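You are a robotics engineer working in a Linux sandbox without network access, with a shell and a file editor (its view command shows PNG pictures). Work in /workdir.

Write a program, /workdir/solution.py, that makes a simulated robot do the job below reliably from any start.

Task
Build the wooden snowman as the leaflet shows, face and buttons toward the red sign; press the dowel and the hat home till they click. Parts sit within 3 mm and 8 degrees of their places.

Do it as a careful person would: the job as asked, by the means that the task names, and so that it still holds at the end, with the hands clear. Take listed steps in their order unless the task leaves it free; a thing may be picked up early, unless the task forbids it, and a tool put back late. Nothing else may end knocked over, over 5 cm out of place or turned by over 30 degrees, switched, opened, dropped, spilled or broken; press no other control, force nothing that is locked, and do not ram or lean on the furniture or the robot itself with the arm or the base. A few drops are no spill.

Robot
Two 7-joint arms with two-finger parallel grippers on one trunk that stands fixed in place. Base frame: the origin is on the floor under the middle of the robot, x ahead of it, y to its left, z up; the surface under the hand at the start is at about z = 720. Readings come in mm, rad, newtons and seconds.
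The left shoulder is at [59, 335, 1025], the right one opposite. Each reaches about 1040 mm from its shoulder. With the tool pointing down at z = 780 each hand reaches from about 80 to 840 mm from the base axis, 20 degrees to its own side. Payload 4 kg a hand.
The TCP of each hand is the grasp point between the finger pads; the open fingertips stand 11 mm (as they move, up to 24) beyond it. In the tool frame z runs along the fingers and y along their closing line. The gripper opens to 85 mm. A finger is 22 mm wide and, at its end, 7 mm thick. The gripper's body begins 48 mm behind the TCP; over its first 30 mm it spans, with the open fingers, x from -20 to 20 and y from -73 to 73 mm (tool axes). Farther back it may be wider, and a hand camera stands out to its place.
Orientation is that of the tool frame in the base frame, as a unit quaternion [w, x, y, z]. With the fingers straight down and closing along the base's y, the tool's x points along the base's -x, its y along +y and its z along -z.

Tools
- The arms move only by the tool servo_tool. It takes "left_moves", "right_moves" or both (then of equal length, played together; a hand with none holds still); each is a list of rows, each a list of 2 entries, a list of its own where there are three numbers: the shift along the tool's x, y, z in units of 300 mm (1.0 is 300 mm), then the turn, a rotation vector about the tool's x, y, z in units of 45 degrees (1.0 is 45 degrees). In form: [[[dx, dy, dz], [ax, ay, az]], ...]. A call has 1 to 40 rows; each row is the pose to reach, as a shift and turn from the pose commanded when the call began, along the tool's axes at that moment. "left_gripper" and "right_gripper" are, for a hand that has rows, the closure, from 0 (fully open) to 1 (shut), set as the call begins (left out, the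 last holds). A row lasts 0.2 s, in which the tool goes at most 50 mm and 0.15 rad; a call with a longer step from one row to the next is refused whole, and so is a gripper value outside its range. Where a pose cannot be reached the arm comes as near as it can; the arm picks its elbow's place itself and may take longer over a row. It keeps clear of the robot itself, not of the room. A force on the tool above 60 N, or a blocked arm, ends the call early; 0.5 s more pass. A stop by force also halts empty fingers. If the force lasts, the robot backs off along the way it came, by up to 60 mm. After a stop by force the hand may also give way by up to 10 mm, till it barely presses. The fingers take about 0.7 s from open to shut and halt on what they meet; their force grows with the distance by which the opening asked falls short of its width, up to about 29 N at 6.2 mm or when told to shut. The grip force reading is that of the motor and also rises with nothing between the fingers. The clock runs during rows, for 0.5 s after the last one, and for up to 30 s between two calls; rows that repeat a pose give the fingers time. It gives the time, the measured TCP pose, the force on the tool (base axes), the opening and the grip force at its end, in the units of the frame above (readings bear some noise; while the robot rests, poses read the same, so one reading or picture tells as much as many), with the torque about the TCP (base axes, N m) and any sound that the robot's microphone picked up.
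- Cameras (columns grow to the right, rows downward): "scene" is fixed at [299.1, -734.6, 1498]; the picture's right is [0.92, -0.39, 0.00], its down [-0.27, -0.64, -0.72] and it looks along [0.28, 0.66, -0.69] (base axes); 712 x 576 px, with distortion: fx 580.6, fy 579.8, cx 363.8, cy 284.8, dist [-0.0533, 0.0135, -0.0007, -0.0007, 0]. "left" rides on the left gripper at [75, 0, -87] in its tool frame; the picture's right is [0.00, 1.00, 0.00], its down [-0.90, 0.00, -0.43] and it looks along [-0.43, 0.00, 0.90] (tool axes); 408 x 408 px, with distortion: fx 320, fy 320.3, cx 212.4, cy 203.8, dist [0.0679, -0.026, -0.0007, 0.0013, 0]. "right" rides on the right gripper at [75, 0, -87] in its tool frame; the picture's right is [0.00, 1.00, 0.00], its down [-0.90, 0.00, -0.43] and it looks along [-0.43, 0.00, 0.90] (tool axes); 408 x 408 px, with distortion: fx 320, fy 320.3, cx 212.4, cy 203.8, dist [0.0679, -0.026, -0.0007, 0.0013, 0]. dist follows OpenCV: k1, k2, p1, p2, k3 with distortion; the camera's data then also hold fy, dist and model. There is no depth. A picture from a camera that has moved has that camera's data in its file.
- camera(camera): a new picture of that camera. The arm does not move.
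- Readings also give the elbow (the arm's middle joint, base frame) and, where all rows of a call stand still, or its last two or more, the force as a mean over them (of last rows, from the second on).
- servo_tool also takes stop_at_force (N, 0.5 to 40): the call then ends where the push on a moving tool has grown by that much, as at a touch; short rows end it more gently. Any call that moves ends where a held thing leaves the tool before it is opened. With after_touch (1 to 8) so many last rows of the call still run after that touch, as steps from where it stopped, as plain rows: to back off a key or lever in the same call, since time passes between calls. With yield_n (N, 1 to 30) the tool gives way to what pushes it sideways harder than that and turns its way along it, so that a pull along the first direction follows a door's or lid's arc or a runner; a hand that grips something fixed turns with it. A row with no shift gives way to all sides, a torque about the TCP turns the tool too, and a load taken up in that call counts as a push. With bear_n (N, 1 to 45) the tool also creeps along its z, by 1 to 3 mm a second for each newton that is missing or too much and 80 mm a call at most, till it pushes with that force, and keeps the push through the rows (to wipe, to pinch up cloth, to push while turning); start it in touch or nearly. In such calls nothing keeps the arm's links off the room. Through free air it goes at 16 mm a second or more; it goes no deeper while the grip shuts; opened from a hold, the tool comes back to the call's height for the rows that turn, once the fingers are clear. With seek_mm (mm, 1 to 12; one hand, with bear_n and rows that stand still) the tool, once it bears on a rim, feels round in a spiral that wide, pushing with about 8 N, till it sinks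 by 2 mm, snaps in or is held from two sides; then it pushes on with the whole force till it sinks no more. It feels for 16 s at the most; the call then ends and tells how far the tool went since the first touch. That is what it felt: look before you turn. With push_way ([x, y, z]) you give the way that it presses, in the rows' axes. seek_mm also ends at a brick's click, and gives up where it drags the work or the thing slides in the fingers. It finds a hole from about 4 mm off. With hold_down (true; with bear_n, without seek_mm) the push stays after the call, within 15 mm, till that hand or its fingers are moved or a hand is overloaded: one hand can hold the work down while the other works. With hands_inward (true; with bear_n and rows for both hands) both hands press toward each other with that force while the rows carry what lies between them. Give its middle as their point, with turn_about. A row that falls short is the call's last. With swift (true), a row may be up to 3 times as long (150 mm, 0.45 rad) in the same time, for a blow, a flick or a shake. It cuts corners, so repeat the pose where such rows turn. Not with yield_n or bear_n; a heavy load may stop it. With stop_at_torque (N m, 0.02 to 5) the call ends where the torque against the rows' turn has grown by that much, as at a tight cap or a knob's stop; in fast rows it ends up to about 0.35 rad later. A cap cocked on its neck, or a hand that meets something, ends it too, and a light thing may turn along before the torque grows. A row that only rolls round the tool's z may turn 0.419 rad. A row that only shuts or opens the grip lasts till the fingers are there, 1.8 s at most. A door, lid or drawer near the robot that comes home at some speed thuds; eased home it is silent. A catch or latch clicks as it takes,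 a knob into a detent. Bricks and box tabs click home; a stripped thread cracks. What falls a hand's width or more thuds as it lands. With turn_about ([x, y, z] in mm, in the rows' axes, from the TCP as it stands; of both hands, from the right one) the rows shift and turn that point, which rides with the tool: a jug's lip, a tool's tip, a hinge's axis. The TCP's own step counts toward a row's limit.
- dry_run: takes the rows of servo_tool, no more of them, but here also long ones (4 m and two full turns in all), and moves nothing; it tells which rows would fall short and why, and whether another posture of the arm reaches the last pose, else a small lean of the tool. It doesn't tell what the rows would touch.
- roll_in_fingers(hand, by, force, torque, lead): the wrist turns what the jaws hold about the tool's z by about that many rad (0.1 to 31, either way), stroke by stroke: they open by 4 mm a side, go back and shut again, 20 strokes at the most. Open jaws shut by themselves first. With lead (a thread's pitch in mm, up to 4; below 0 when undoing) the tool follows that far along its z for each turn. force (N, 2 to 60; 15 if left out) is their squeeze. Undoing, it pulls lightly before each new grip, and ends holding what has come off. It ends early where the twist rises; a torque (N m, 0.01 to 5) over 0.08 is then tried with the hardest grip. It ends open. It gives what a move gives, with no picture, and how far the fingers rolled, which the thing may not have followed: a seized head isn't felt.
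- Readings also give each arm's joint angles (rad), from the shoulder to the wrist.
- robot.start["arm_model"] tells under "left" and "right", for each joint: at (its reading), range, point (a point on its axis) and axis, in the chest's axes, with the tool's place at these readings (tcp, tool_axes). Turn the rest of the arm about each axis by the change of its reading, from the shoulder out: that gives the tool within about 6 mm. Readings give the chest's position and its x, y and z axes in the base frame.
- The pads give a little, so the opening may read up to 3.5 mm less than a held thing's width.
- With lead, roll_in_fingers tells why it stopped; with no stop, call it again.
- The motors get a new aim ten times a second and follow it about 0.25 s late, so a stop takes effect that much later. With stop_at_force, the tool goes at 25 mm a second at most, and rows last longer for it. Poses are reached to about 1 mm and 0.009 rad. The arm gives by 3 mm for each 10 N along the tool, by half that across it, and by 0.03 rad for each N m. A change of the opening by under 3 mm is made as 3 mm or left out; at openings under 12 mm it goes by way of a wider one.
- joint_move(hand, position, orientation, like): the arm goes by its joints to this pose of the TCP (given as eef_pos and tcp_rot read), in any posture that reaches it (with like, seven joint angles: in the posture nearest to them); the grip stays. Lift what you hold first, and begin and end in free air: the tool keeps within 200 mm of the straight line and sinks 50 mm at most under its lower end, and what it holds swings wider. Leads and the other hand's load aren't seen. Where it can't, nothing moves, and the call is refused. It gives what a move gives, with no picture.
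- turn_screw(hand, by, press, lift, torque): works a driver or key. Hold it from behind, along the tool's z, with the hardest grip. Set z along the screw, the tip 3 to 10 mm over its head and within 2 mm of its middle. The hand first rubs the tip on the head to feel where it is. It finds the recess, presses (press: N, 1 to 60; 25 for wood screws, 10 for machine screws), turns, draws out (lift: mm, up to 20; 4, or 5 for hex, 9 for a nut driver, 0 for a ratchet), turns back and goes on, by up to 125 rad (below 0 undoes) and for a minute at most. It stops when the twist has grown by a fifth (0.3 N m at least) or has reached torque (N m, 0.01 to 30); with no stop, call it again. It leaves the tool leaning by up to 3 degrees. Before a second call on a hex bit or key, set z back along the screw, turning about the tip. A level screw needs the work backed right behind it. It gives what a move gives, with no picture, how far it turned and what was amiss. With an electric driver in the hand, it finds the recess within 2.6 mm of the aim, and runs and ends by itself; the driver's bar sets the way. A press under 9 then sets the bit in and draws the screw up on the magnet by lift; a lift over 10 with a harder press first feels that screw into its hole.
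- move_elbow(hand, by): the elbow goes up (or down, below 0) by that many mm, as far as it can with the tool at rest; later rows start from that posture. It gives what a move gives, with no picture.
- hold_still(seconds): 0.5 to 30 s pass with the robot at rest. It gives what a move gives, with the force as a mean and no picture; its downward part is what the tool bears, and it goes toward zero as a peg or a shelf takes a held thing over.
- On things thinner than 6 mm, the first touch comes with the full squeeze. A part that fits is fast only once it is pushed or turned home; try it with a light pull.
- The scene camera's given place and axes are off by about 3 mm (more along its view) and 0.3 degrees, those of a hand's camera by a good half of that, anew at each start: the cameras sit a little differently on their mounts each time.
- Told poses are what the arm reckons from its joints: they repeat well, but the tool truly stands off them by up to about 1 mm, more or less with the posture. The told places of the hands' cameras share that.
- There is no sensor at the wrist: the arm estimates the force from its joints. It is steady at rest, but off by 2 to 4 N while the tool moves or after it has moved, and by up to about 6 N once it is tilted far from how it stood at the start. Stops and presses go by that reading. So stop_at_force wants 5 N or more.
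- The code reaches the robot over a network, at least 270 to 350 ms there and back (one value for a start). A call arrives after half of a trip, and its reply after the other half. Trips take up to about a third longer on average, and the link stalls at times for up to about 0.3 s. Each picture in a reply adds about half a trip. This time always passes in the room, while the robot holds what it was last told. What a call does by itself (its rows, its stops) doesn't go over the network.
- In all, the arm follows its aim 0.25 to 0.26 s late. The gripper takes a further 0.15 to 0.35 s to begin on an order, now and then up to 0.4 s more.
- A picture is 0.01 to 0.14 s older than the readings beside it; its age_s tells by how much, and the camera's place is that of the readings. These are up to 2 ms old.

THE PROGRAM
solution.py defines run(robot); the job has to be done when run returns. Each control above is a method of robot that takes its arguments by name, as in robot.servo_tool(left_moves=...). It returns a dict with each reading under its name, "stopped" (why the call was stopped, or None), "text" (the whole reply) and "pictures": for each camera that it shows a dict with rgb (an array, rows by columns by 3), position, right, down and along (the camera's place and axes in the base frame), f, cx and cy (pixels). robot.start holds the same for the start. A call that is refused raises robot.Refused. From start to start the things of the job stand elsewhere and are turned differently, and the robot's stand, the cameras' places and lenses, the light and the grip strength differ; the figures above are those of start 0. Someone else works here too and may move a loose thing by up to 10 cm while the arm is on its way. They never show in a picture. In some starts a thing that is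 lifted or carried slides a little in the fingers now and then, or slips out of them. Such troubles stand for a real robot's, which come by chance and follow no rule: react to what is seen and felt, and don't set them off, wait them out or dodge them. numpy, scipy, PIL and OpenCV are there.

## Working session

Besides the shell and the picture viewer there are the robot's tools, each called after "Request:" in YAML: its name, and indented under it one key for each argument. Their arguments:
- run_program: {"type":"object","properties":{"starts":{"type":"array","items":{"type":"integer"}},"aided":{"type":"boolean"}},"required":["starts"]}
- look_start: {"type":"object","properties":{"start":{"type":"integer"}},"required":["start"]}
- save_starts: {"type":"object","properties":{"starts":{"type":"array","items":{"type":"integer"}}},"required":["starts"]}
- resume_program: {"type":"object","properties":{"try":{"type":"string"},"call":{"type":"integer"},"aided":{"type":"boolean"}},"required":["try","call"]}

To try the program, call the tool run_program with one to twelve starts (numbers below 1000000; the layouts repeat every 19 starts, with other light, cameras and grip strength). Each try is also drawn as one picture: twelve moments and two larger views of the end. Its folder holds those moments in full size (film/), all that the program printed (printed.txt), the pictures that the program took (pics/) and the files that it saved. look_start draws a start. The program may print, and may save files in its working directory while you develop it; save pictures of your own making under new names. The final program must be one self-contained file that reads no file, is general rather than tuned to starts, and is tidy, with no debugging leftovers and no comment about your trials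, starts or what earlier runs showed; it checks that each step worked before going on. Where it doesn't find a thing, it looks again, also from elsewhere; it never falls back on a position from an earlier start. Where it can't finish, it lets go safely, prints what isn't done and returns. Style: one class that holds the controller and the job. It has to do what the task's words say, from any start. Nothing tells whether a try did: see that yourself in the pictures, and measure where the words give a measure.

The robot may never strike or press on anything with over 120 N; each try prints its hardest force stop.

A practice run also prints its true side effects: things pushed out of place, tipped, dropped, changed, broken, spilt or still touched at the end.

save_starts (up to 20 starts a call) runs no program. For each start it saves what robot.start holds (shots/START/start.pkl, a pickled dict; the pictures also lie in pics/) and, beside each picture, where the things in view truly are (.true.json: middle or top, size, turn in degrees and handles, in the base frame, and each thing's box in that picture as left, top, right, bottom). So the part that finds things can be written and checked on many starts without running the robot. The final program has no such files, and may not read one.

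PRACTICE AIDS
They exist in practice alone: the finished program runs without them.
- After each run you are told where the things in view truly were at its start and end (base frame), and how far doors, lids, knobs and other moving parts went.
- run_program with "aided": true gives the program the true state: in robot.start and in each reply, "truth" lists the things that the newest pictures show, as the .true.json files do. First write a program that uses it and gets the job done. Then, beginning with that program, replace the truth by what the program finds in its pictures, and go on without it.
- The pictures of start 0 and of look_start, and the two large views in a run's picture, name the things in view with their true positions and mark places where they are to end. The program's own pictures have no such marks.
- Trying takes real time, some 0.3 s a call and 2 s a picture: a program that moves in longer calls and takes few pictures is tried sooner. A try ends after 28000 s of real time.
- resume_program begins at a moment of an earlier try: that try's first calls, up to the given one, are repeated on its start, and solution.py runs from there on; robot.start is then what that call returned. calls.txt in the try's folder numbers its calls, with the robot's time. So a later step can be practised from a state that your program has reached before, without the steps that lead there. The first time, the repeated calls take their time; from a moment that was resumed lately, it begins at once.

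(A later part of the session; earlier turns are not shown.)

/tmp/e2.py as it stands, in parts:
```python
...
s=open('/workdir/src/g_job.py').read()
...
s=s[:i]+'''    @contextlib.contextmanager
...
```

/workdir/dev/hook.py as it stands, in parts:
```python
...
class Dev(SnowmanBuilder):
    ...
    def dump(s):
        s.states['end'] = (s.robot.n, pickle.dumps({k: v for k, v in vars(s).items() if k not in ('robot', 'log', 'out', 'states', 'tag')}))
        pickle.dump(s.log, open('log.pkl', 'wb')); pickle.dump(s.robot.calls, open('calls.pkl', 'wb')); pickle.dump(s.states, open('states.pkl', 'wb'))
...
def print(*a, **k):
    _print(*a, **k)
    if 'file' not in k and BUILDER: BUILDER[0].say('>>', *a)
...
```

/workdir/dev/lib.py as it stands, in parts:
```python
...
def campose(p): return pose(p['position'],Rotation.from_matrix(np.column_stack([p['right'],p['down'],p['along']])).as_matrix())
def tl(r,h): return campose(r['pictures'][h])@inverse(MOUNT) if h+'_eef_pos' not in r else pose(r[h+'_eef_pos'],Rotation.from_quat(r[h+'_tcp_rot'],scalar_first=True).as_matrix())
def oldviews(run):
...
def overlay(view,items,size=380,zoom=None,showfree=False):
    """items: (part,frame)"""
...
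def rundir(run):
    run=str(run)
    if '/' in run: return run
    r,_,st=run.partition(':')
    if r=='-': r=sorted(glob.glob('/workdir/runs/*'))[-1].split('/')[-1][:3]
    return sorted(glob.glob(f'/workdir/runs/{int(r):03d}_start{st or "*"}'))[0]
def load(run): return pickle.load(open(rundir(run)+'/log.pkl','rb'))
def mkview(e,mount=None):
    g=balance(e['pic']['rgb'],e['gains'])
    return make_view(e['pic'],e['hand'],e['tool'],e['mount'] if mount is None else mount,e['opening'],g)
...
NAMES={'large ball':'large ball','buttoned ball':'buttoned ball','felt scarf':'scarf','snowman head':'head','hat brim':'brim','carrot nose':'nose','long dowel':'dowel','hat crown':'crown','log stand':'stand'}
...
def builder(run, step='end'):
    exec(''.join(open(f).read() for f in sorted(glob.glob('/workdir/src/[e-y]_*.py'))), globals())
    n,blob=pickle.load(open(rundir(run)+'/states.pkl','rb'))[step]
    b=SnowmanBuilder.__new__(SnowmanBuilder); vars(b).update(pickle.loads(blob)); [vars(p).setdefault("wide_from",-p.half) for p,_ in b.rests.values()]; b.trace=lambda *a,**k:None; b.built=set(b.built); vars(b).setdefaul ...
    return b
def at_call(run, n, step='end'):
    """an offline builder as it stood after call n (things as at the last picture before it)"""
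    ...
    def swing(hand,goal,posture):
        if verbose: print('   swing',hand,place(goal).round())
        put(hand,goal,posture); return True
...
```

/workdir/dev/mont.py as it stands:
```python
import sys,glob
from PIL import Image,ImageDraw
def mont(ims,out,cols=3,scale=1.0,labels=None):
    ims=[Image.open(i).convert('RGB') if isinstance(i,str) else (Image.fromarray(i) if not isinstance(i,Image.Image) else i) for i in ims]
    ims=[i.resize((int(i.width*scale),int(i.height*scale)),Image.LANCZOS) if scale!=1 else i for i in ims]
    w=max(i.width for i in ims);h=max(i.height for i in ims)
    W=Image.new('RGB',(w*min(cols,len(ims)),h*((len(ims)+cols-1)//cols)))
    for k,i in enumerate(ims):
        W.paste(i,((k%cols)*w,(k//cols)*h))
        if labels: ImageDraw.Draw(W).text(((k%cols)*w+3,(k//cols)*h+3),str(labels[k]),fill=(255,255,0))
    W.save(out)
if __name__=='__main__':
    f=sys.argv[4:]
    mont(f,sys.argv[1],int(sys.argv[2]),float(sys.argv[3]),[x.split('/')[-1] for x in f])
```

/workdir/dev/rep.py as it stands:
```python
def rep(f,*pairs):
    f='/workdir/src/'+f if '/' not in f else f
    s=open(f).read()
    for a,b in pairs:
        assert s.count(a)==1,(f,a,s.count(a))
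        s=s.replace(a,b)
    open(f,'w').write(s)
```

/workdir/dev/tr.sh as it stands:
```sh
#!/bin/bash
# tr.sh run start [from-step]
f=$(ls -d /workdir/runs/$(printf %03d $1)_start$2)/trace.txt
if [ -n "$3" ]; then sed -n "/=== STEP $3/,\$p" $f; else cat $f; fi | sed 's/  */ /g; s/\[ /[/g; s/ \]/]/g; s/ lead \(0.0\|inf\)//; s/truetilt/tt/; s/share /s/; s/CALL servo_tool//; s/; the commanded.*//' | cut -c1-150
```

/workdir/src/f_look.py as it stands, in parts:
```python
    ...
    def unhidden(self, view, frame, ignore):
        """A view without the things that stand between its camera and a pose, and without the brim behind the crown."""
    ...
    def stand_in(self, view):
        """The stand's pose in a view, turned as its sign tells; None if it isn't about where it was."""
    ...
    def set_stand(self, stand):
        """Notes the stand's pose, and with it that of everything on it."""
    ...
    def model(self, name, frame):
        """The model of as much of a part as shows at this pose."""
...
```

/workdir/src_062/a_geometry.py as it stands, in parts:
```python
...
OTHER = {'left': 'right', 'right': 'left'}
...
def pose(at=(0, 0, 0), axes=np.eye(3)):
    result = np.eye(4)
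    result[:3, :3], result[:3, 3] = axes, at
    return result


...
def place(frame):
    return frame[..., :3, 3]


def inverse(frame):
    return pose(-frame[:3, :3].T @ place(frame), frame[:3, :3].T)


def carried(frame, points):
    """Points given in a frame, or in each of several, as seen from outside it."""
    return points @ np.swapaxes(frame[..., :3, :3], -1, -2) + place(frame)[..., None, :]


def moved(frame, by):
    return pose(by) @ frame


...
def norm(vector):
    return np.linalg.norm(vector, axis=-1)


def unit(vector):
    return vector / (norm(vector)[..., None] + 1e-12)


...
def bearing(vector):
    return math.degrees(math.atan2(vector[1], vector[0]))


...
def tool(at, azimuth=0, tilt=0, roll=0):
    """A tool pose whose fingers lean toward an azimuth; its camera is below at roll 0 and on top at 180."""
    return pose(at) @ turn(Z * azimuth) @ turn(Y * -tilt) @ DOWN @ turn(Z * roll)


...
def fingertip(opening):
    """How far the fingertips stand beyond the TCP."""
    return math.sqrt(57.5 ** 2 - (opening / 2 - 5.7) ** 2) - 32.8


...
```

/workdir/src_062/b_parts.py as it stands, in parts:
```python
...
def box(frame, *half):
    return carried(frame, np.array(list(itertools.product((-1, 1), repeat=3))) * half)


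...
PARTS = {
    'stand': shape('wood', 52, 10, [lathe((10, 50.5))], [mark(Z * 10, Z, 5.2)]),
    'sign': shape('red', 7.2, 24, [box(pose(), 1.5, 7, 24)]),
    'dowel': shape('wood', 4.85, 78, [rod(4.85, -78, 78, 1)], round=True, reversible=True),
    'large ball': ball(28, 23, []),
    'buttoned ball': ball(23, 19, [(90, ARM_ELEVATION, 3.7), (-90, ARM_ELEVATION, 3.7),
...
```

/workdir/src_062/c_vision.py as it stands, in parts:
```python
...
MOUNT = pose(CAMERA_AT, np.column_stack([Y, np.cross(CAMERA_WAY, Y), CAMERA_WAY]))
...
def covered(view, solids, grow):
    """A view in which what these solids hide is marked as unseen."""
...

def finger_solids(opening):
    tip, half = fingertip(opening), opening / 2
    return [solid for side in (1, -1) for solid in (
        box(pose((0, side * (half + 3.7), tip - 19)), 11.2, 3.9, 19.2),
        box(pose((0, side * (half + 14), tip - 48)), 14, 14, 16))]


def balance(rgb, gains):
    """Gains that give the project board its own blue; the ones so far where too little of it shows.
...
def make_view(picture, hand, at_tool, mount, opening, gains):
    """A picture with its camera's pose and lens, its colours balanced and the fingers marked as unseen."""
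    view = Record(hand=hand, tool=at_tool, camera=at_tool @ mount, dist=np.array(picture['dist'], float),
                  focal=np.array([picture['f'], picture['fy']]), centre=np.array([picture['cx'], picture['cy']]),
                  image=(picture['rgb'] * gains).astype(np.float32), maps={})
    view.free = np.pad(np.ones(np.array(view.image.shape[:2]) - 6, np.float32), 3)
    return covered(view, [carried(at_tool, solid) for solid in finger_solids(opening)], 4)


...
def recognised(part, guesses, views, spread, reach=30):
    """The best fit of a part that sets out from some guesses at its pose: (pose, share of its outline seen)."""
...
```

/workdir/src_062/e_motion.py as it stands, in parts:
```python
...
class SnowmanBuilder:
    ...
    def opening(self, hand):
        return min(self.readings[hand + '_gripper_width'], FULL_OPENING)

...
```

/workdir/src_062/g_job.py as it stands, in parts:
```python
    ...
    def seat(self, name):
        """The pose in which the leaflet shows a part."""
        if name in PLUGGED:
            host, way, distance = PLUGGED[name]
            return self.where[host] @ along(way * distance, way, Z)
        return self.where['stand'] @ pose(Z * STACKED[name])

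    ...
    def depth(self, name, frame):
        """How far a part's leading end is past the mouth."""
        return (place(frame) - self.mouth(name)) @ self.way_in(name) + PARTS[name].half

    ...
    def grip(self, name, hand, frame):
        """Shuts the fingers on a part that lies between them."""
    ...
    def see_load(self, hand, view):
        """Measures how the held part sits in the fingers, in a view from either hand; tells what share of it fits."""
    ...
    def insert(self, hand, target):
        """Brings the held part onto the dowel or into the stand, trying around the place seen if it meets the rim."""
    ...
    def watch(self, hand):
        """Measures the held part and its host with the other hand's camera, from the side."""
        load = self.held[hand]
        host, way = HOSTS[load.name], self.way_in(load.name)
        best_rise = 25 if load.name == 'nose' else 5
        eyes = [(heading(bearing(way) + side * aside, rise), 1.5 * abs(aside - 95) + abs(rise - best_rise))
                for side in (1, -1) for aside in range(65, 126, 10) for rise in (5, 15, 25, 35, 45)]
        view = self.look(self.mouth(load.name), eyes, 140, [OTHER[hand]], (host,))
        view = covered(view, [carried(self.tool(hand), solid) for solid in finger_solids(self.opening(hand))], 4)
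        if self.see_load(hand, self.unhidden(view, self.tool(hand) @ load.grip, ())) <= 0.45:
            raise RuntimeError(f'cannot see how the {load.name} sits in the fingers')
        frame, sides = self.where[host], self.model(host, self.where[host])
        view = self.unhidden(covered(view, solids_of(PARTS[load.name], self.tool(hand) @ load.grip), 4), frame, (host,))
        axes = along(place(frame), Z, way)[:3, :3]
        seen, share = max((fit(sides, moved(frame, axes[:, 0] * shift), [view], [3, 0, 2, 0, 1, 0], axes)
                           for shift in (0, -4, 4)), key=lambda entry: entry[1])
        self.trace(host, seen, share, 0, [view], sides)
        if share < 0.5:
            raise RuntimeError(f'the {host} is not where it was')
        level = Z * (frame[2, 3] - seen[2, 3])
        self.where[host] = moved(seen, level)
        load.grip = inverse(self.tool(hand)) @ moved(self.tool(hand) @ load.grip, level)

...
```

```bash
cd /workdir && for r in 046 047 051 052 053 054 055 056 057 058 061 062; do for d in runs/${r}_start*; do [ -f $d/printed.txt ] && echo "$r ${d##*start} $(grep -h 'slipped' $d/printed.txt | awk -F: '{printf "%s,", $1}')"; done; done | awk 'NF>2' ; echo; ls -d runs/0{46,47,51,55,61,62}_start* | wc -l; dev/tr.sh 63 245 nose | head -40
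```

```text
046 45 head,nose,
046 49 dowel,
047 52 crown,
047 53 right twig,
047 66 large ball,buttoned ball,
047 72 large ball,large ball,
051 202 dowel,
051 206 nose,
052 206 dowel,
055 217 nose,left twig,
055 223 buttoned ball,
061 224 nose,right twig,
061 225 head,
061 229 large ball,
061 232 nose,
062 245 head,nose,nose,nose,nose,nose,

72
[356 708s] === STEP nose
[358 711s] inspect nose l 1 [536. 205.3 742.7] az 110.4 tilt 90.0 s1.00 err [1. 0.3 0.7] yaw -0.1 tt 0
[360 714s] inspect nose l 2 [535.6 205.1 742.] az -7.7 tilt 89.7 s0.98 err [0.6 0.1 0.] yaw -0.1 tt 0
[360 714s] PLAN nose right cost 71 pick az -0 tilt 45 camaz 180 put az -0 tilt 45 camaz 180 [500. 80. 731.] yaw 0 grip [12.1 0. 17.3]
[364 725s] take nose r 1 [534.5 204.9 742.] az -0.1 tilt 90.0 s1.00 err [-0.5 -0.1 0.] yaw -0.1 tt 0
[371 737s] see_load nose r 1 [499.9 79.9 756.3] az 90.0 tilt 90.0 s0.00 err [0.9 -0.1 -0.7] yaw 1.8 tt 1
[383 755s] inspect nose l 1 [500.3 80.4 731.8] az 176.0 tilt 91.1 s0.98 err [0.3 0.4 0.8] yaw -0.0 tt 0
[386 763s] inspect nose l 2 [500.1 80.5 732.1] az 167.6 tilt 90.4 s0.97 err [0.1 0.5 1.1] yaw -0.3 tt 0
[386 763s] PLAN nose right cost 33 pick az -1 tilt 5 camaz 179 put az 84 tilt 60 camaz 176 [568. -67. 854.] yaw -90 grip [-8.8 0. 21.9]
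[390 773s] take nose r 1 [500. 80.4 731.5] az 178.7 tilt 90.0 s0.97 err [-0. 0.4 0.5] yaw -0.3 tt 0
[399 795s] see_load nose r 1 [589.2 -94.9 883.7] az 18.8 tilt 89.7 s0.85 err [0.2 -1.9 -0.3] yaw -0.4 tt 60
[399 795s] see_host stand r 1 [594.2 -66.8 735.8] az 179.9 tilt 0.0 s1.00 err [-0.8 -1.8 -0.2] yaw -0.1 tt 0
[399 795s] see_host head r 1 [594.6 -67.7 854.] az 178.9 tilt 0.2 s0.85 err [-0.4 -2.7 -0.] yaw -1.1 tt 0
[402 803s] see_load nose l 1 [544.3 -68. 854.5] az -102.2 tilt 90.0 s0.79 err [1.3 -2. 0.5] yaw -0.3 tt 60
[402 803s] watch head l 1 [595.2 -67.8 854.2] az 178.9 tilt 0.5 s0.85 err [0.2 -2.8 0.2] yaw -1.1 tt 0
[414 824s] pushed crown short 1.7 clicks 2
[420 832s] pushed nose short -6.4 clicks 2
[424 837s] pushed nose short -10.6 clicks 2
[434 854s] inspect nose r 1 [566.3 -65.7 853.2] az 170.3 tilt 91.6 s0.93 err [0.3 -0.7 -0.8] yaw -0.3 tt 59
[437 866s] inspect nose r 2 [566.2 -65.7 853.2] az -168.8 tilt 92.0 s0.97 err [0.2 -0.7 -0.8] yaw -0.8 tt 59
[442 884s] pushed nose short 65.5 clicks 2
[448 901s] inspect nose r 1 [568.4 -64.4 854.3] az 1.9 tilt 88.9 s0.94 err [0.4 0.6 0.3] yaw -0.5 tt 60
[450 906s] inspect nose r 2 [568.8 -64.4 855.] az 10.6 tilt 89.2 s0.90 err [0.8 0.6 1.] yaw 0.6 tt 60
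[450 906s] === DONE nose
[450 906s] === STEP left twig
[453 911s] inspect left twig l 1 [515.1 297.4 742.3] az -11.2 tilt 89.9 s0.75 err [0.1 0.4 0.3] yaw -0.0 tt 0
[455 915s] inspect left twig l 2 [515.1 297.4 742.4] az -64.9 tilt 89.8 s0.84 err [0.1 0.4 0.4] yaw -0.2 tt 0
[455 915s] PLAN left twig left cost 24 pick az -90 tilt 62 camaz -90 put az -91 tilt 37 camaz -91 [595. -29. 828.] yaw -91 grip [-8. 0. 22.8]
[459 930s] take left twig l 1 [515.4 297.5 742.] az -90.0 tilt 90.0 s0.87 err [0.4 0.5 -0.] yaw 0.0 tt 0
[466 941s] see_load left twig l 1 [583.8 -7. 839.5] az -91.1 tilt 65.0 s0.82 err [0.8 0. 0.5] yaw -0.1 tt 25
[466 941s] see_host stand l 1 [595.4 -64.7 736.] az 179.4 tilt 0.0 s0.94 err [0.4 0.3 0.] yaw -0.6 tt 0
[466 941s] see_host buttoned ball l 1 [595.7 -64.7 811.] az -179.0 tilt 0.5 s0.97 err [0.7 0.3 -0.] yaw -0.0 tt 0
[471 956s] see_load left twig r 1 [594.9 -3.6 840.6] az -89.6 tilt 64.6 s0.96 err [0.9 0.4 0.6] yaw -0.2 tt 25
[471 956s] watch buttoned ball r 1 [595.7 -64.8 810.5] az -179.0 tilt 0.4 s0.85 err [0.7 0.2 -0.5] yaw -0.0 tt 0
[484 983s] pushed crown short 1.2 clicks 3
[490 991s] pushed left twig short -6.2 clicks 3
[496 998s] pushed left twig short -14.6 clicks 3
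[506 1022s] inspect left twig r 1 [595.1 -28.3 828.4] az -87.5 tilt 64.8 s0.97 err [-0.9 0.7 1.4] yaw 2.0 tt 24
[508 1028s] inspect left twig r 2 [595.6 -28.3 828.2] az -93.2 tilt 65.7 s0.94 err [-0.4 0.7 1.2] yaw -1.1 tt 24
[508 1028s] === DONE left twig
```

```bash
cd /workdir && ls runs/063_start245/pics | awk -F_ '$1>415 && $1<450' | grep png | tr '\n' ' '; python - <<'E'
import sys; sys.path.insert(0,'/workdir/dev')
from mont import mont
from PIL import Image
d='/workdir/runs/062_start245/pics/'
def cut(f,b): return Image.open(f).convert('RGB').crop(b).resize((400,400),Image.LANCZOS)
ims=[cut(d+n,(130,190,290,350)) for n in ('571_right.png','604_left.png','635_right.png','691_right.png','742_right.png','747_right.png','775_right.png','825_left.png')]
ims+=[cut(d+n,(40,30,260,250)) for n in ('638_left.png','745_left.png','778_left.png')]
mont(ims,'/workdir/v/a.png',4,labels=[571,604,635,691,742,747,775,825,638,745,778])
E
```

```text
422_right.png 432_right.png 434_left.png 438_left.png 442_right.png 
```

View /workdir/v/a.png

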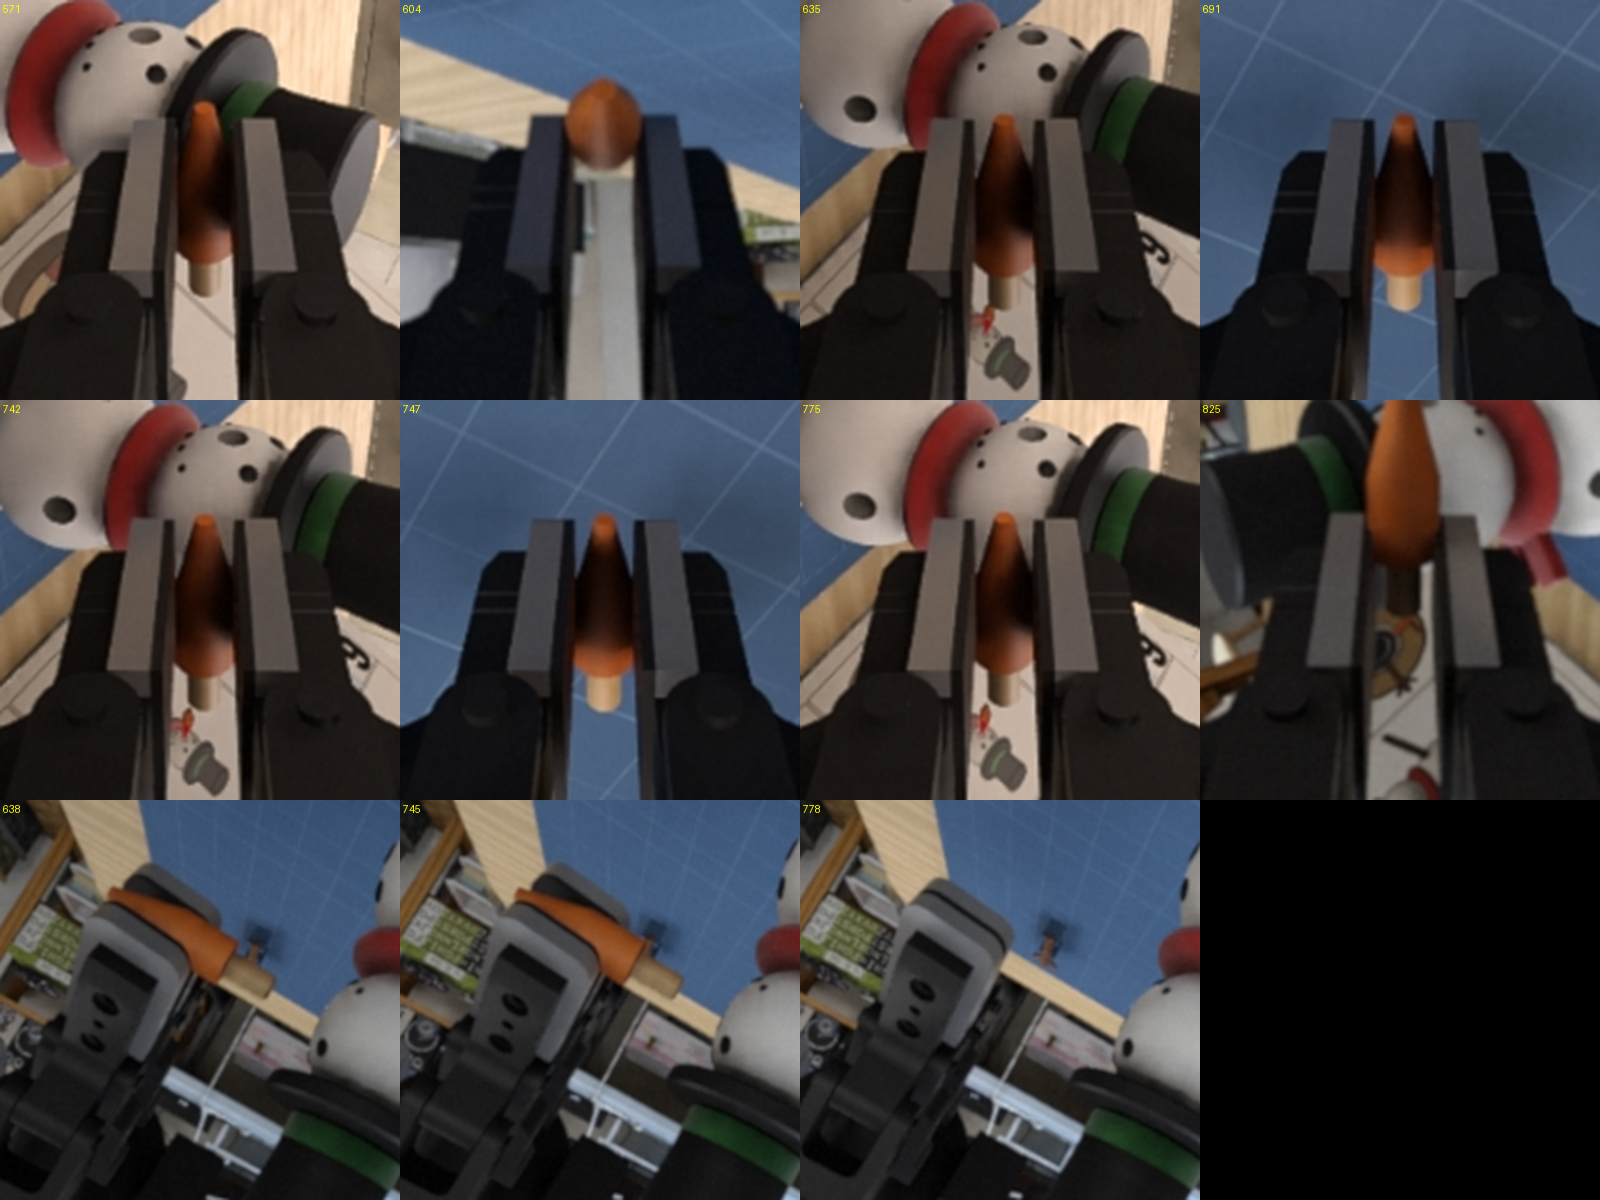

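```bash
cd /workdir && cat runs/062_start245/pics/638_left.json | head -c 700; echo; cat >> dev/lib.py <<'E'
def picview(run, tag, b, opening=85):
    """a view from a saved picture of a final run, with the mounts and gains of builder b"""
    from PIL import Image
    f=glob.glob(rundir(run)+f'/pics/{int(tag):03d}_*.png')[0]; hand=f.split('_')[-1][:-4]
    p=json.load(open(f[:-3]+'json')); p=p.get('camera',p); p['rgb']=np.array(Image.open(f).convert('RGB')); p.setdefault('f',p.get('fx'))
    return make_view(p,hand,campose(p)@inverse(MOUNT),b.mount[hand],opening,balance(p['rgb'],b.gains[hand]))
E
cat > /tmp/t.py <<'E'
exec(open('/workdir/dev/lib.py').read())
b=builder('63:245','nose')
ims=[]
for n in (614,696):
    v=picview('62:245',n,b); s=b.stand_in(v); print(n,place(s),bearing(s[:3,0]))
b.set_stand(s)
for n in (635,638,742,745,778):
    v=picview('62:245',n,b,11 if n in (635,742) else 85)
    full=b.depth('nose',b.seat('nose')); N=b.seat('nose')@pose(Z*(full+12))
    H,sh=recognised(b.model('head',b.where['head']),[b.where['head']],[v],[2,2,0.3,1,1,3],12)
    print(n,place(v.camera),place(H),bearing(H[:3,0]),sh)
    items=[(b.model('head',H),b.where['head'])]
    if n in (638,745,778):
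        items.append((PARTS['nose'],N))
    ims.append(overlay(v,items,500))
mont(ims,'/workdir/v/a.png',3)
E
python /tmp/t.py
```

```text
{"position": [569.4, 69.2, 894.2], "right": [0.8647, 0.174, -0.4713], "down": [0.4861, -0.0529, 0.8723], "along": [0.1269, -0.9833, -0.1304], "f": 320.0, "cx": 212.4, "cy": 203.8, "fy": 320.3, "dist": [0.0679, -0.026, -0.0007, 0.0013, 0], "model": "radial", "age_s": 0.051}
614 [595.16 -65.79 735.49] 179.84124085239094
696 [595.36 -65.91 735.69] -179.91133040952457
635 [ 487.18 -200.58  924.42] [595.72 -68.1  853.94] 178.60305824783208 0.7763157894736842
638 [569.52  67.81 893.56] [596.03 -65.54 854.  ] -178.1945953970905 0.8709677419354839
742 [ 489.78 -200.19  924.13] [596.33 -67.97 853.97] 179.36693915798443 0.8
745 [567.95  67.31 894.06] [596.77 -64.01 854.31] -178.1829040219115 0.8333333333333334
778 [567.05  66.31 893.27] [596.8  -64.   854.27] -178.15335543035795 0.873015873015873
```

View /workdir/v/a.png

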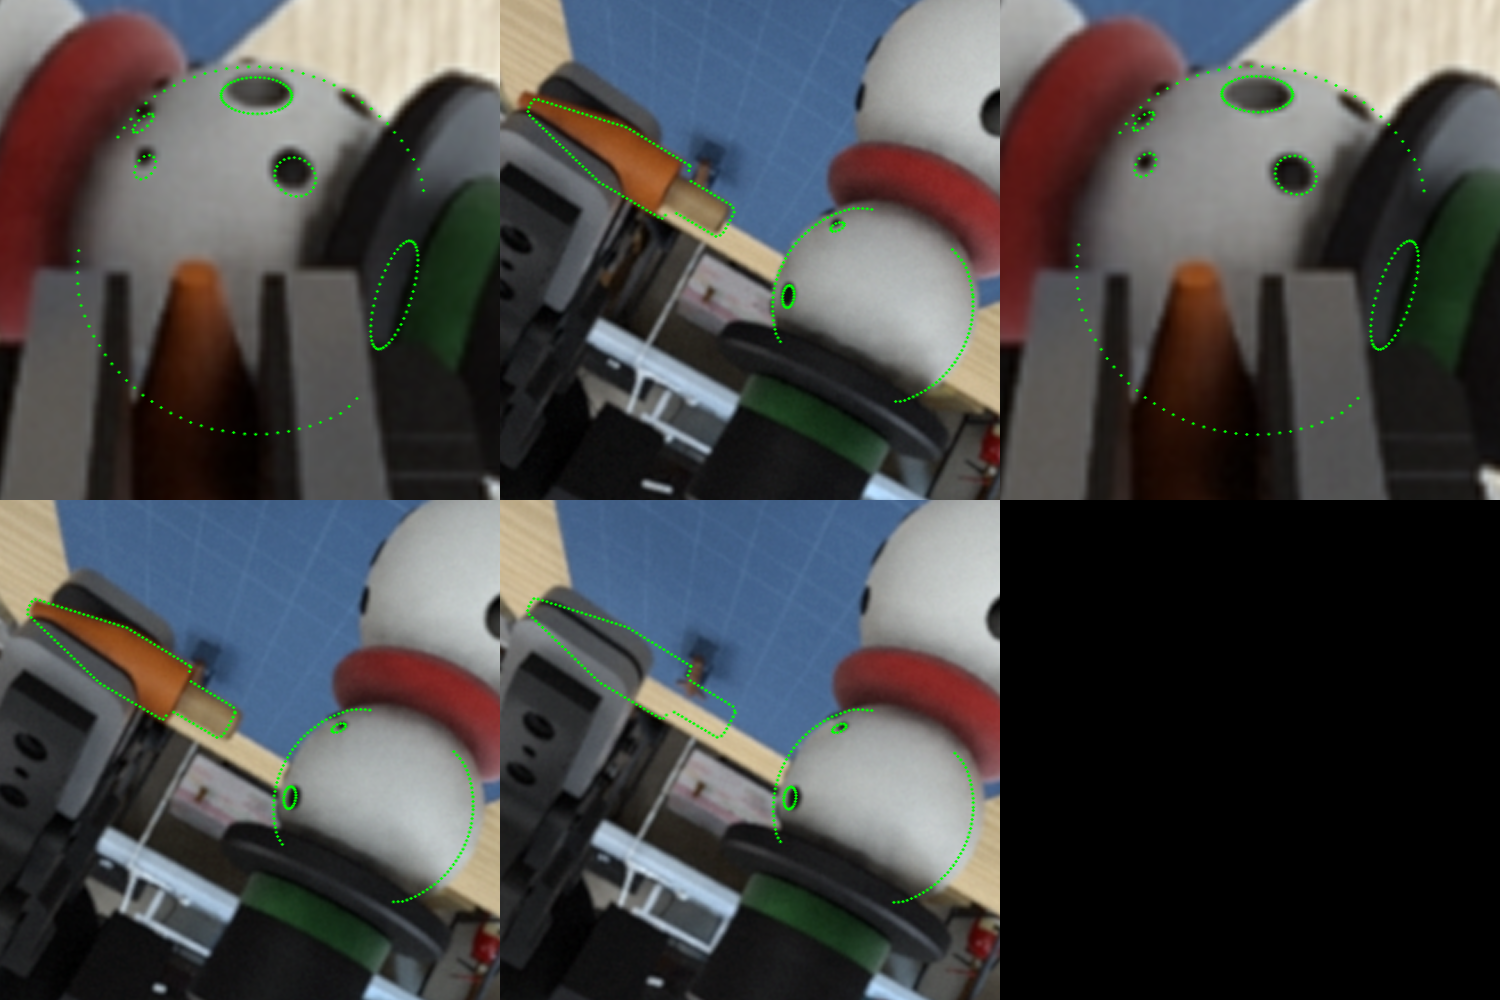

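```bash
cd /workdir && cat > /tmp/t.py <<'E'
exec(open('/workdir/dev/lib.py').read())
b=at_call('63:245',402,'nose')
T0=b.tool('right'); g0=b.held['right'].grip.copy(); print(place(T0), place(T0@g0), b.opening('right'))
b.confirms=lambda *a:True
def put(hand,T): b.readings[hand+'_eef_pos']=place(T); b.readings[hand+'_tcp_rot']=np.roll(Rotation.from_matrix(T[:3,:3]).as_quat(),1)
ims=[]
def tr(name,seen,share,lead,views,model=None):
    print('   ',name,place(seen).round(1),seen[:3,2].round(3),round(share,2)); ims.append(overlay(views[0],[(model,seen)],400,showfree=True))
b.trace=tr
for n,sh in ((638,(0,0,0)),(638,(1.5,0,0)),(745,(0,0,0)),(745,(2,0,0)),(745,(3,0,0)),(745,(2,0,1)),(778,(0,0,0)),(778,(2,0,0))):
    v=picview('62:245',n,b); put('right',moved(T0,sh)); b.held['right'].grip=g0.copy()
    v=covered(v,[carried(b.tool('right'),s) for s in finger_solids(b.opening('right'))],4)
    print(n,sh); b.see_load('right',b.unhidden(v,b.tool('right')@g0,()))
mont(ims,'/workdir/v/a.png',4)
E
python /tmp/t.py
```

```text
[533.7 -85.1 864.3] [544.01 -67.38 854.13] 10.4
638 (0, 0, 0)
    nose [544.1 -69.6 855.4] [-1.    0.03 -0.  ] 0.71
638 (1.5, 0, 0)
    nose [544.4 -69.4 855.3] [-1.    0.04 -0.01] 0.85
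745 (0, 0, 0)
    nose [549.5 -68.2 854.2] [-1.   -0.03  0.02] 0.69
745 (2, 0, 0)
    nose [546.  -67.4 854.1] [-1.    0.02  0.  ] 0.0
745 (3, 0, 0)
    nose [536.5 -68.  853.8] [-0.96 -0.27  0.11] 0.75
745 (2, 0, 1)
    nose [536.6 -67.5 854.2] [-0.96 -0.27  0.1 ] 0.71
778 (0, 0, 0)
    nose [547.  -70.5 855.9] [-1.    0.03 -0.  ] 0.73
778 (2, 0, 0)
    nose [547.4 -70.6 856. ] [-1.    0.02  0.  ] 0.76
```

View /workdir/v/a.png

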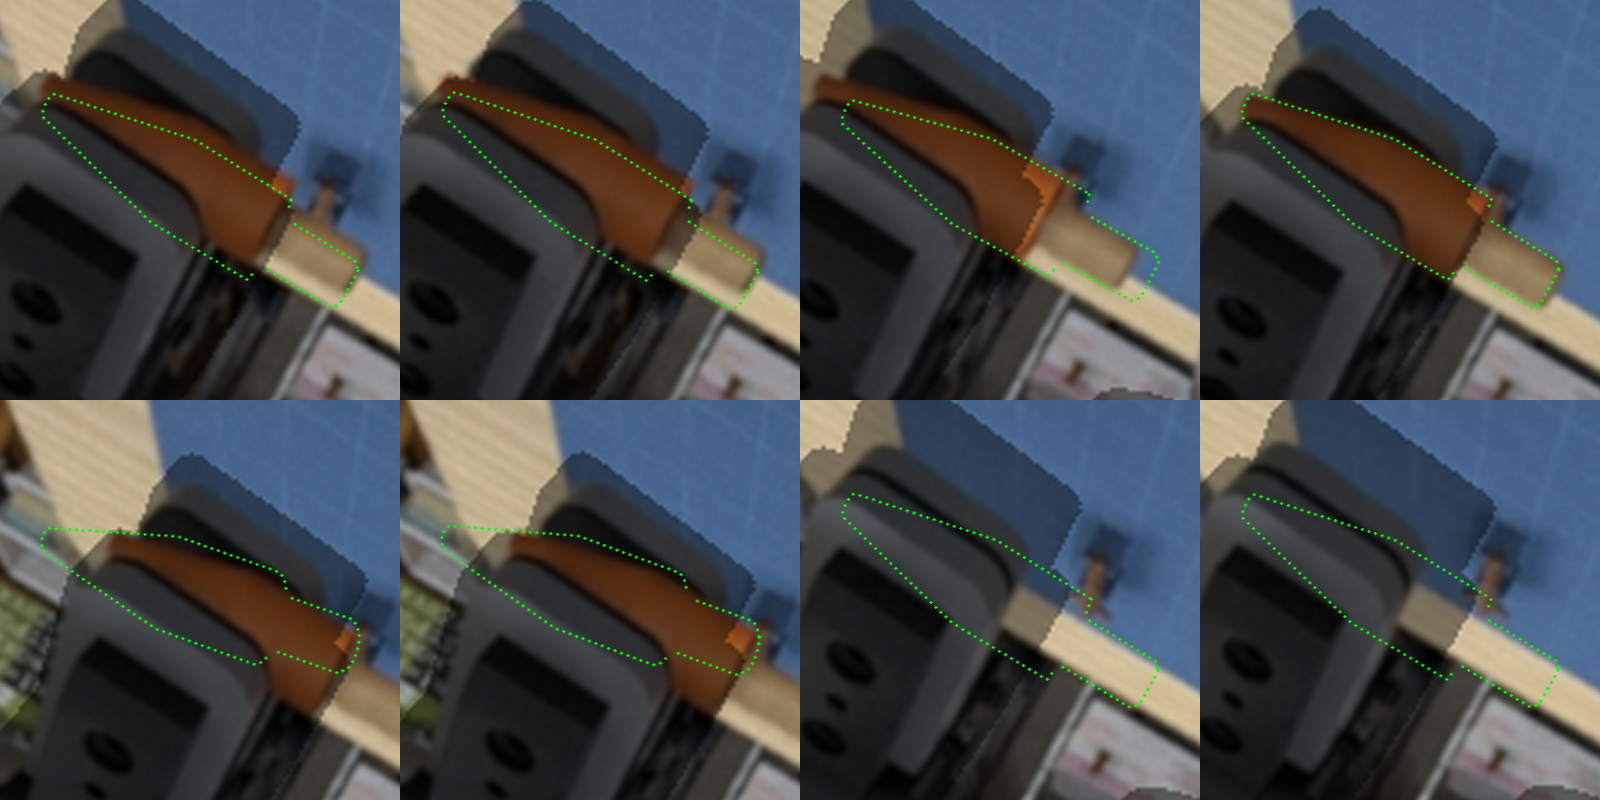

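```bash
cd /workdir && cat dev/t_load.py | head -50; ls -d runs/0{46,47,51,52,53,54,55,56,57,58,61,63}_start*/log.pkl 2>/dev/null | wc -l; nproc
```

```text
# t_load.py name runs : replays see_load in the own hand's camera
exec(open('/workdir/dev/lib.py').read())
name=sys.argv[1]; out=[]
for d in [x for r in sys.argv[2:] for x in ([rundir(r)] if ':' in r else sorted(glob.glob(f'/workdir/runs/0{r}_*')))]:
    L=load(d); b=builder(d,'end')
    for e in L:
        h=e['hand']; l=e['held'][h]
        if not l or l['name']!=name or not e['fits'] or e['fits'][0][0]!=name: continue
        b.where=dict(e['where']); b.built=set(e['built']); b.held={h:Record(**l),OTHER[h]:None}; b.tool=lambda _:e['tool']; b.opening=lambda _:e['opening']
        s=b.see_load(h,mkview(e)); T=e['tool']@b.held[h].grip; old=e['fits'][0]
        t=[x for x in e['truth'] if NAMES.get(x['name'])==name]
        if not t: continue
        t=t[0]; tilt=lambda F:math.degrees(math.acos(min(1,abs(F[2,2]))))
        off=lambda F:place(F@pose((-4.5,-2.5,0)) if name=='scarf' else F)-t['centre']
        out.append((norm(off(T)[:2]),norm(off(old[1])[:2]),off(T)[2],off(old[1])[2],s,old[2]))
        if max(out[-1][:2])>2.2 or t['tilt']>4: print(d[-2:],e['n'],e['tag'],'new',off(T).round(1),f's{s:.2f} tilt {tilt(T):.0f}','old',off(old[1]).round(1),f's{old[2]:.2f} tilt {tilt(old[1]):.0f}','true tilt',t['tilt'])
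a=np.array(out); print(len(a),'median xy new/old, z new/old, share new/old',np.median(a,0).round(2),'min share',a[:,4:].min(0))
66
2
```

```bash
cd /workdir && cat > dev/mk_watch.py <<'E'
# collects all side views into one pickle
exec(open('/workdir/dev/lib.py').read())
out=[]
for d in sorted(glob.glob('/workdir/runs/0[4-9]*_start*')):
    import os
    if not os.path.exists(d+'/calls.pkl') or int(d.split('/')[-1][:3])<40: continue
    try: L=load(d); C=pickle.load(open(d+'/calls.pkl','rb'))
    except Exception as e: print(d,e); continue
    for e in L:
        if e['tag']!='watch': continue
        r={}
        for k,name,kw,aim,fn,rr in C:
            if k<=e['n']: r.update(rr)
        nxt=[x for x in L if x['n']==e['n']+1]
        out.append(dict(run=d.split('/')[-1],e=e,r=r,next=nxt[0] if nxt else None))
pickle.dump(out,open('/tmp/watch.pkl','wb')); print(len(out))
E
python dev/mk_watch.py
cat > dev/t_watch.py <<'E'
exec(open('/workdir/dev/lib.py').read())
W=pickle.load(open('/tmp/watch.pkl','rb')); b=builder('63:245','nose'); b.confirms=lambda *a:False
res={}; ims=[]; labs=[]
for w in W:
    e=w['e']; hand=OTHER[e['hand']]; l=e['held'][hand]
    if not l or hand+'_eef_pos' not in w['r']: continue
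    b.readings.update(w['r']); b.where=dict(e['where']); b.built=set(e['built'])
    row=[]
    for mode in (0,1):
        b.held={hand:Record(**l),OTHER[hand]:None}; v=mkview(e); T=b.tool(hand); prior=T@l['grip']
        F=finger_solids(b.opening(hand)); side=(inverse(T)@v.camera)[1,3]>0
        if mode: F=F[:2] if side else F[2:]
        v=b.unhidden(covered(v,[carried(T,s) for s in F],4),prior,())
        s=b.see_load(hand,v); seen=T@b.held[hand].grip
        tip=pose(-Z*PARTS[l['name']].half)
        d=place(inverse(prior@tip)@seen@tip); way=unit(place(v.camera)-place(prior)); 
        up=np.cross(way,prior[:3,2]); up=unit(up*np.sign(up[2])); dv=(place(seen@tip)-place(prior@tip))@up
        row+=[s,dv,d[2],norm(swing(prior[:3,2],seen[:3,2]))]
    key='nose' if l['name']=='nose' else 'twig'
    res.setdefault(key,[]).append(row)
    if abs(row[1]-row[5])>0.6 or row[4]<0.62:
        print(w['run'],e['n'],l['name'],np.round(row,2)); ims.append(overlay(v,[(PARTS[l['name']],seen)],300,showfree=True)); labs.append(w['run'])
for k,a in res.items():
    a=np.array(a); print(k,len(a),'median',np.median(a,0),'std',a.std(0),'min share',a[:,[0,4]].min(0))
if ims: mont(ims[:20],'/workdir/v/a.png',5,labels=labs)
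E
python dev/t_watch.py
```

```text
208
041_start25 422 nose [ 0.72 -3.46 -0.37  4.08  0.72  0.25 -0.08  1.06]
041_start26 343 nose [ 0.52  0.68  0.1   0.93  0.91 -0.01 -0.09  0.21]
041_start26 407 nose [ 0.    0.   -0.    0.    0.98 -0.64 -0.25  1.37]
041_start26 459 nose [ 0.53  0.2   3.53  0.89  0.45  0.   -0.    0.  ]
041_start35 505 nose [ 0.76  1.67  1.99  3.68  0.85 -0.82  1.55  1.35]
047_start57 413 nose [ 0.86 -0.18  0.62  0.8   0.97 -0.79  0.41  0.73]
055_start223 509 nose [ 0.56 -0.59  1.01  1.12  0.8  -2.14  1.12  1.97]
nose 81 median [ 0.94 -0.12  0.15  0.5   0.95 -0.15  0.16  0.44] std [0.18 0.82 0.91 0.69 0.09 0.71 0.79 0.44] min share [0.   0.45]
twig 127 median [ 0.94 -0.26  0.01  0.21  0.94 -0.26  0.01  0.21] std [0.06 0.82 0.8  0.23 0.06 0.82 0.8  0.23] min share [0.75 0.75]
```

View /workdir/v/a.png

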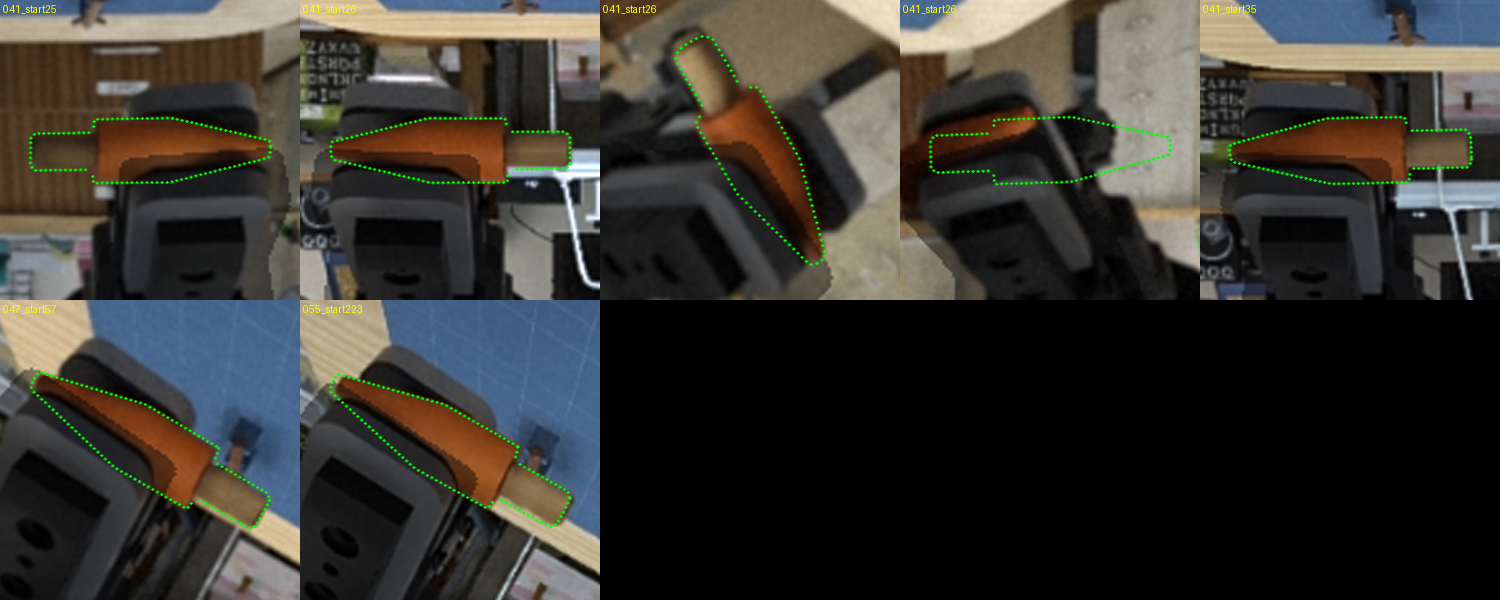

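```bash
cd /workdir && python - <<'E'
exec(open('/workdir/dev/rep.py').read())
rep('c_vision.py',("""def finger_solids(opening):
    tip, half = fingertip(opening), opening / 2
    return [solid for side in (1, -1) for solid in (
        box(pose((0, side * (half + 3.7), tip - 19)), 11.2, 3.9, 19.2),
        box(pose((0, side * (half + 14), tip - 48)), 14, 14, 16))]
""","""def finger_solids(at_tool, opening, sides=(1, -1)):
    tip, half = fingertip(opening), opening / 2
    return [solid for side in sides for solid in (
        box(at_tool @ pose((0, side * (half + 3.7), tip - 19)), 11.2, 3.9, 19.2),
        box(at_tool @ pose((0, side * (half + 14), tip - 48)), 14, 14, 16))]
"""),("covered(view, [carried(at_tool, solid) for solid in finger_solids(opening)], 4)","covered(view, finger_solids(at_tool, opening), 4)"))
rep('g_job.py',("""        view = covered(view, [carried(self.tool(hand), solid) for solid in finger_solids(self.opening(hand))], 4)
""","""        near_side = np.sign((inverse(self.tool(hand)) @ view.camera)[1, 3])
        view = covered(view, finger_solids(self.tool(hand), self.opening(hand), [near_side]), 4)
"""))
E
sed -i "s/v=covered(v,\[carried(b.tool('right'),s) for s in finger_solids(b.opening('right'))\],4)/v=covered(v,finger_solids(b.tool('right'),b.opening('right'),[np.sign((inverse(b.tool('right'))@v.camera)[1,3])]),4)/" /tmp/t.py; python /tmp/t.py
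cat > dev/t_slide.py <<'E'
# true place of a held part in the tool frame against the one believed at the grip
exec(open('/workdir/dev/lib.py').read())
import os
N={}
for d in sorted(glob.glob('/workdir/runs/0[4-9]*_start*')):
    if not os.path.exists(d+'/log.pkl') or int(d.split('/')[-1][:3])<44: continue
    L=load(d); last=None
    for e in L:
        h=e['hand']; l=e['held'][h]
        if not l or not e['truth'] or e['tag'] not in('sight','set_down'): continue
        key=(l['name'],tuple(place(l['taken_at']))) if 'taken_at' in l else None
        if key==last: continue
        last=key
        P=e['tool']@l['grip']; 
        ts=[t for t in e['truth'] if NAMES.get(t['name'])==l['name'] or t['name']=='twig arm' and 'twig' in l['name']]
        if not ts: continue
        t=min(ts,key=lambda t:norm(t['centre']-place(P)))
        c=place(P@pose((-4.5,-2.5,0))) if l['name']=='scarf' else place(P)
        off=t['centre']-c; N[l['name']]=N.get(l['name'],0)+1
        tilt=math.degrees(math.acos(min(1,abs(P[2,2]))))
        if norm(off)>3.2 or abs(off[2])>1.8: print(d.split('/')[-1],e['n'],l['name'],'base',off.round(1),'tool',(off@e['tool'][:3,:3]).round(1),f"tilt {tilt:.0f} true {t['tilt']}")
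print(N)
E
python dev/t_slide.py
```

```text
[533.7 -85.1 864.3] [544.01 -67.38 854.13] 10.4
638 (0, 0, 0)
    nose [543.6 -67.2 854. ] [-1.    0.02 -0.  ] 0.91
638 (1.5, 0, 0)
    nose [543.7 -67.2 854. ] [-1.    0.03 -0.  ] 0.95
745 (0, 0, 0)
    nose [546.3 -67.3 854.1] [-1.    0.02  0.  ] 0.94
745 (2, 0, 0)
    nose [546.2 -67.3 854.1] [-1.    0.02  0.  ] 0.95
745 (3, 0, 0)
    nose [546.2 -67.3 854.1] [-1.    0.02  0.  ] 0.92
745 (2, 0, 1)
    nose [546.3 -66.2 854.5] [-1.    0.01  0.01] 0.94
778 (0, 0, 0)
    nose [545.1 -68.8 854.9] [-0.99  0.1  -0.05] 0.41
778 (2, 0, 0)
    nose [547.8 -68.7 854.9] [-0.99  0.11 -0.05] 0.42
046_start47 359 crown base [0.5 1.4 3.6] tool [ 1.4  0.5 -3.6] tilt 0 true 0
047_start52 551 right twig base [-0.3 -0.9 -2.5] tool [-2.3 -0.4  1.4] tilt 65 true 24
047_start53 188 scarf base [0.3 0.3 2.3] tool [ 0.5 -0.3 -2.2] tilt 0 true 2
047_start55 297 brim base [ 0.3 -0.2  5.7] tool [ 0.1  0.3 -5.7] tilt 0 true 2
047_start56 318 crown base [ -0.2   0.1 -10.4] tool [-0.   0.2 10.4] tilt 0 true 11
047_start56 474 crown base [ 0.8 -0.6  2.6] tool [ 0.7 -0.8 -2.6] tilt 0 true 0
047_start56 680 right twig base [ 0.8  1.5 -2.3] tool [0.1 0.7 2.7] tilt 65 true 25
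047_start68 358 brim base [-0.6 -0.1  2.1] tool [-0.1 -0.6 -2.1] tilt 0 true 0
047_start72 263 scarf base [ 1.2 -0.5  2.6] tool [ 1.4  0.6 -2.4] tilt 0 true 3
047_start72 372 brim base [ 0.1 -0.5  7.8] tool [-0.1  0.5 -7.8] tilt 0 true 0
047_start73 386 nose base [-1.9 -2.6  1.3] tool [ 1.6 -0.1 -3.1] tilt 90 true 60
052_start203 192 scarf base [   9.3   77.7 -172.3] tool [-30.2 -77.5 170. ] tilt 0 true 180
053_start202 225 scarf base [ 0.6 -0.2  2.1] tool [ 0.4 -0.5 -2.1] tilt 0 true 7
053_start202 286 scarf base [ 0.4 -0.5  2. ] tool [ 0.8  0.6 -1.9] tilt 0 true 5
055_start215 186 scarf base [ 0.4 -0.1 -2. ] tool [0.4 0.1 2. ] tilt 0 true 5
055_start219 253 head base [ 0.5  0.1 -3.5] tool [ 0.5 -0.1  3.5] tilt 0 true 9
055_start222 194 scarf base [ -81.8   90.4 -172. ] tool [-115.7  -96.9  147.2] tilt 0 true 0
055_start223 387 crown base [-0.7  0.1  2.1] tool [-0.5 -0.5 -2.1] tilt 0 true 1
061_start229 302 brim base [-0.3  0.4  3.2] tool [ 0.1  0.5 -3.2] tilt 0 true 1
061_start229 532 right twig base [-0.1 -0.1 -2.4] tool [-1.5 -0.1  1.8] tilt 66 true 25
061_start231 218 scarf base [-124.3   26.8 -192.1] tool [-121.6  -37.   192.2] tilt 0 true 0
061_start231 462 crown base [-0.2 -0.   3. ] tool [ 0.  -0.2 -3. ] tilt 0 true 0
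061_start231 621 left twig base [ 0.9  0.  -2.6] tool [-1.6 -0.9  2. ] tilt 65 true 25
061_start241 112 large ball base [-0.7 -0.5  2.3] tool [ 1.7  0.4 -1.7] tilt 0 true 0
{'dowel': 54, 'large ball': 56, 'buttoned ball': 55, 'scarf': 97, 'head': 57, 'brim': 48, 'crown': 49, 'nose': 99, 'left twig': 50, 'right twig': 48}
```

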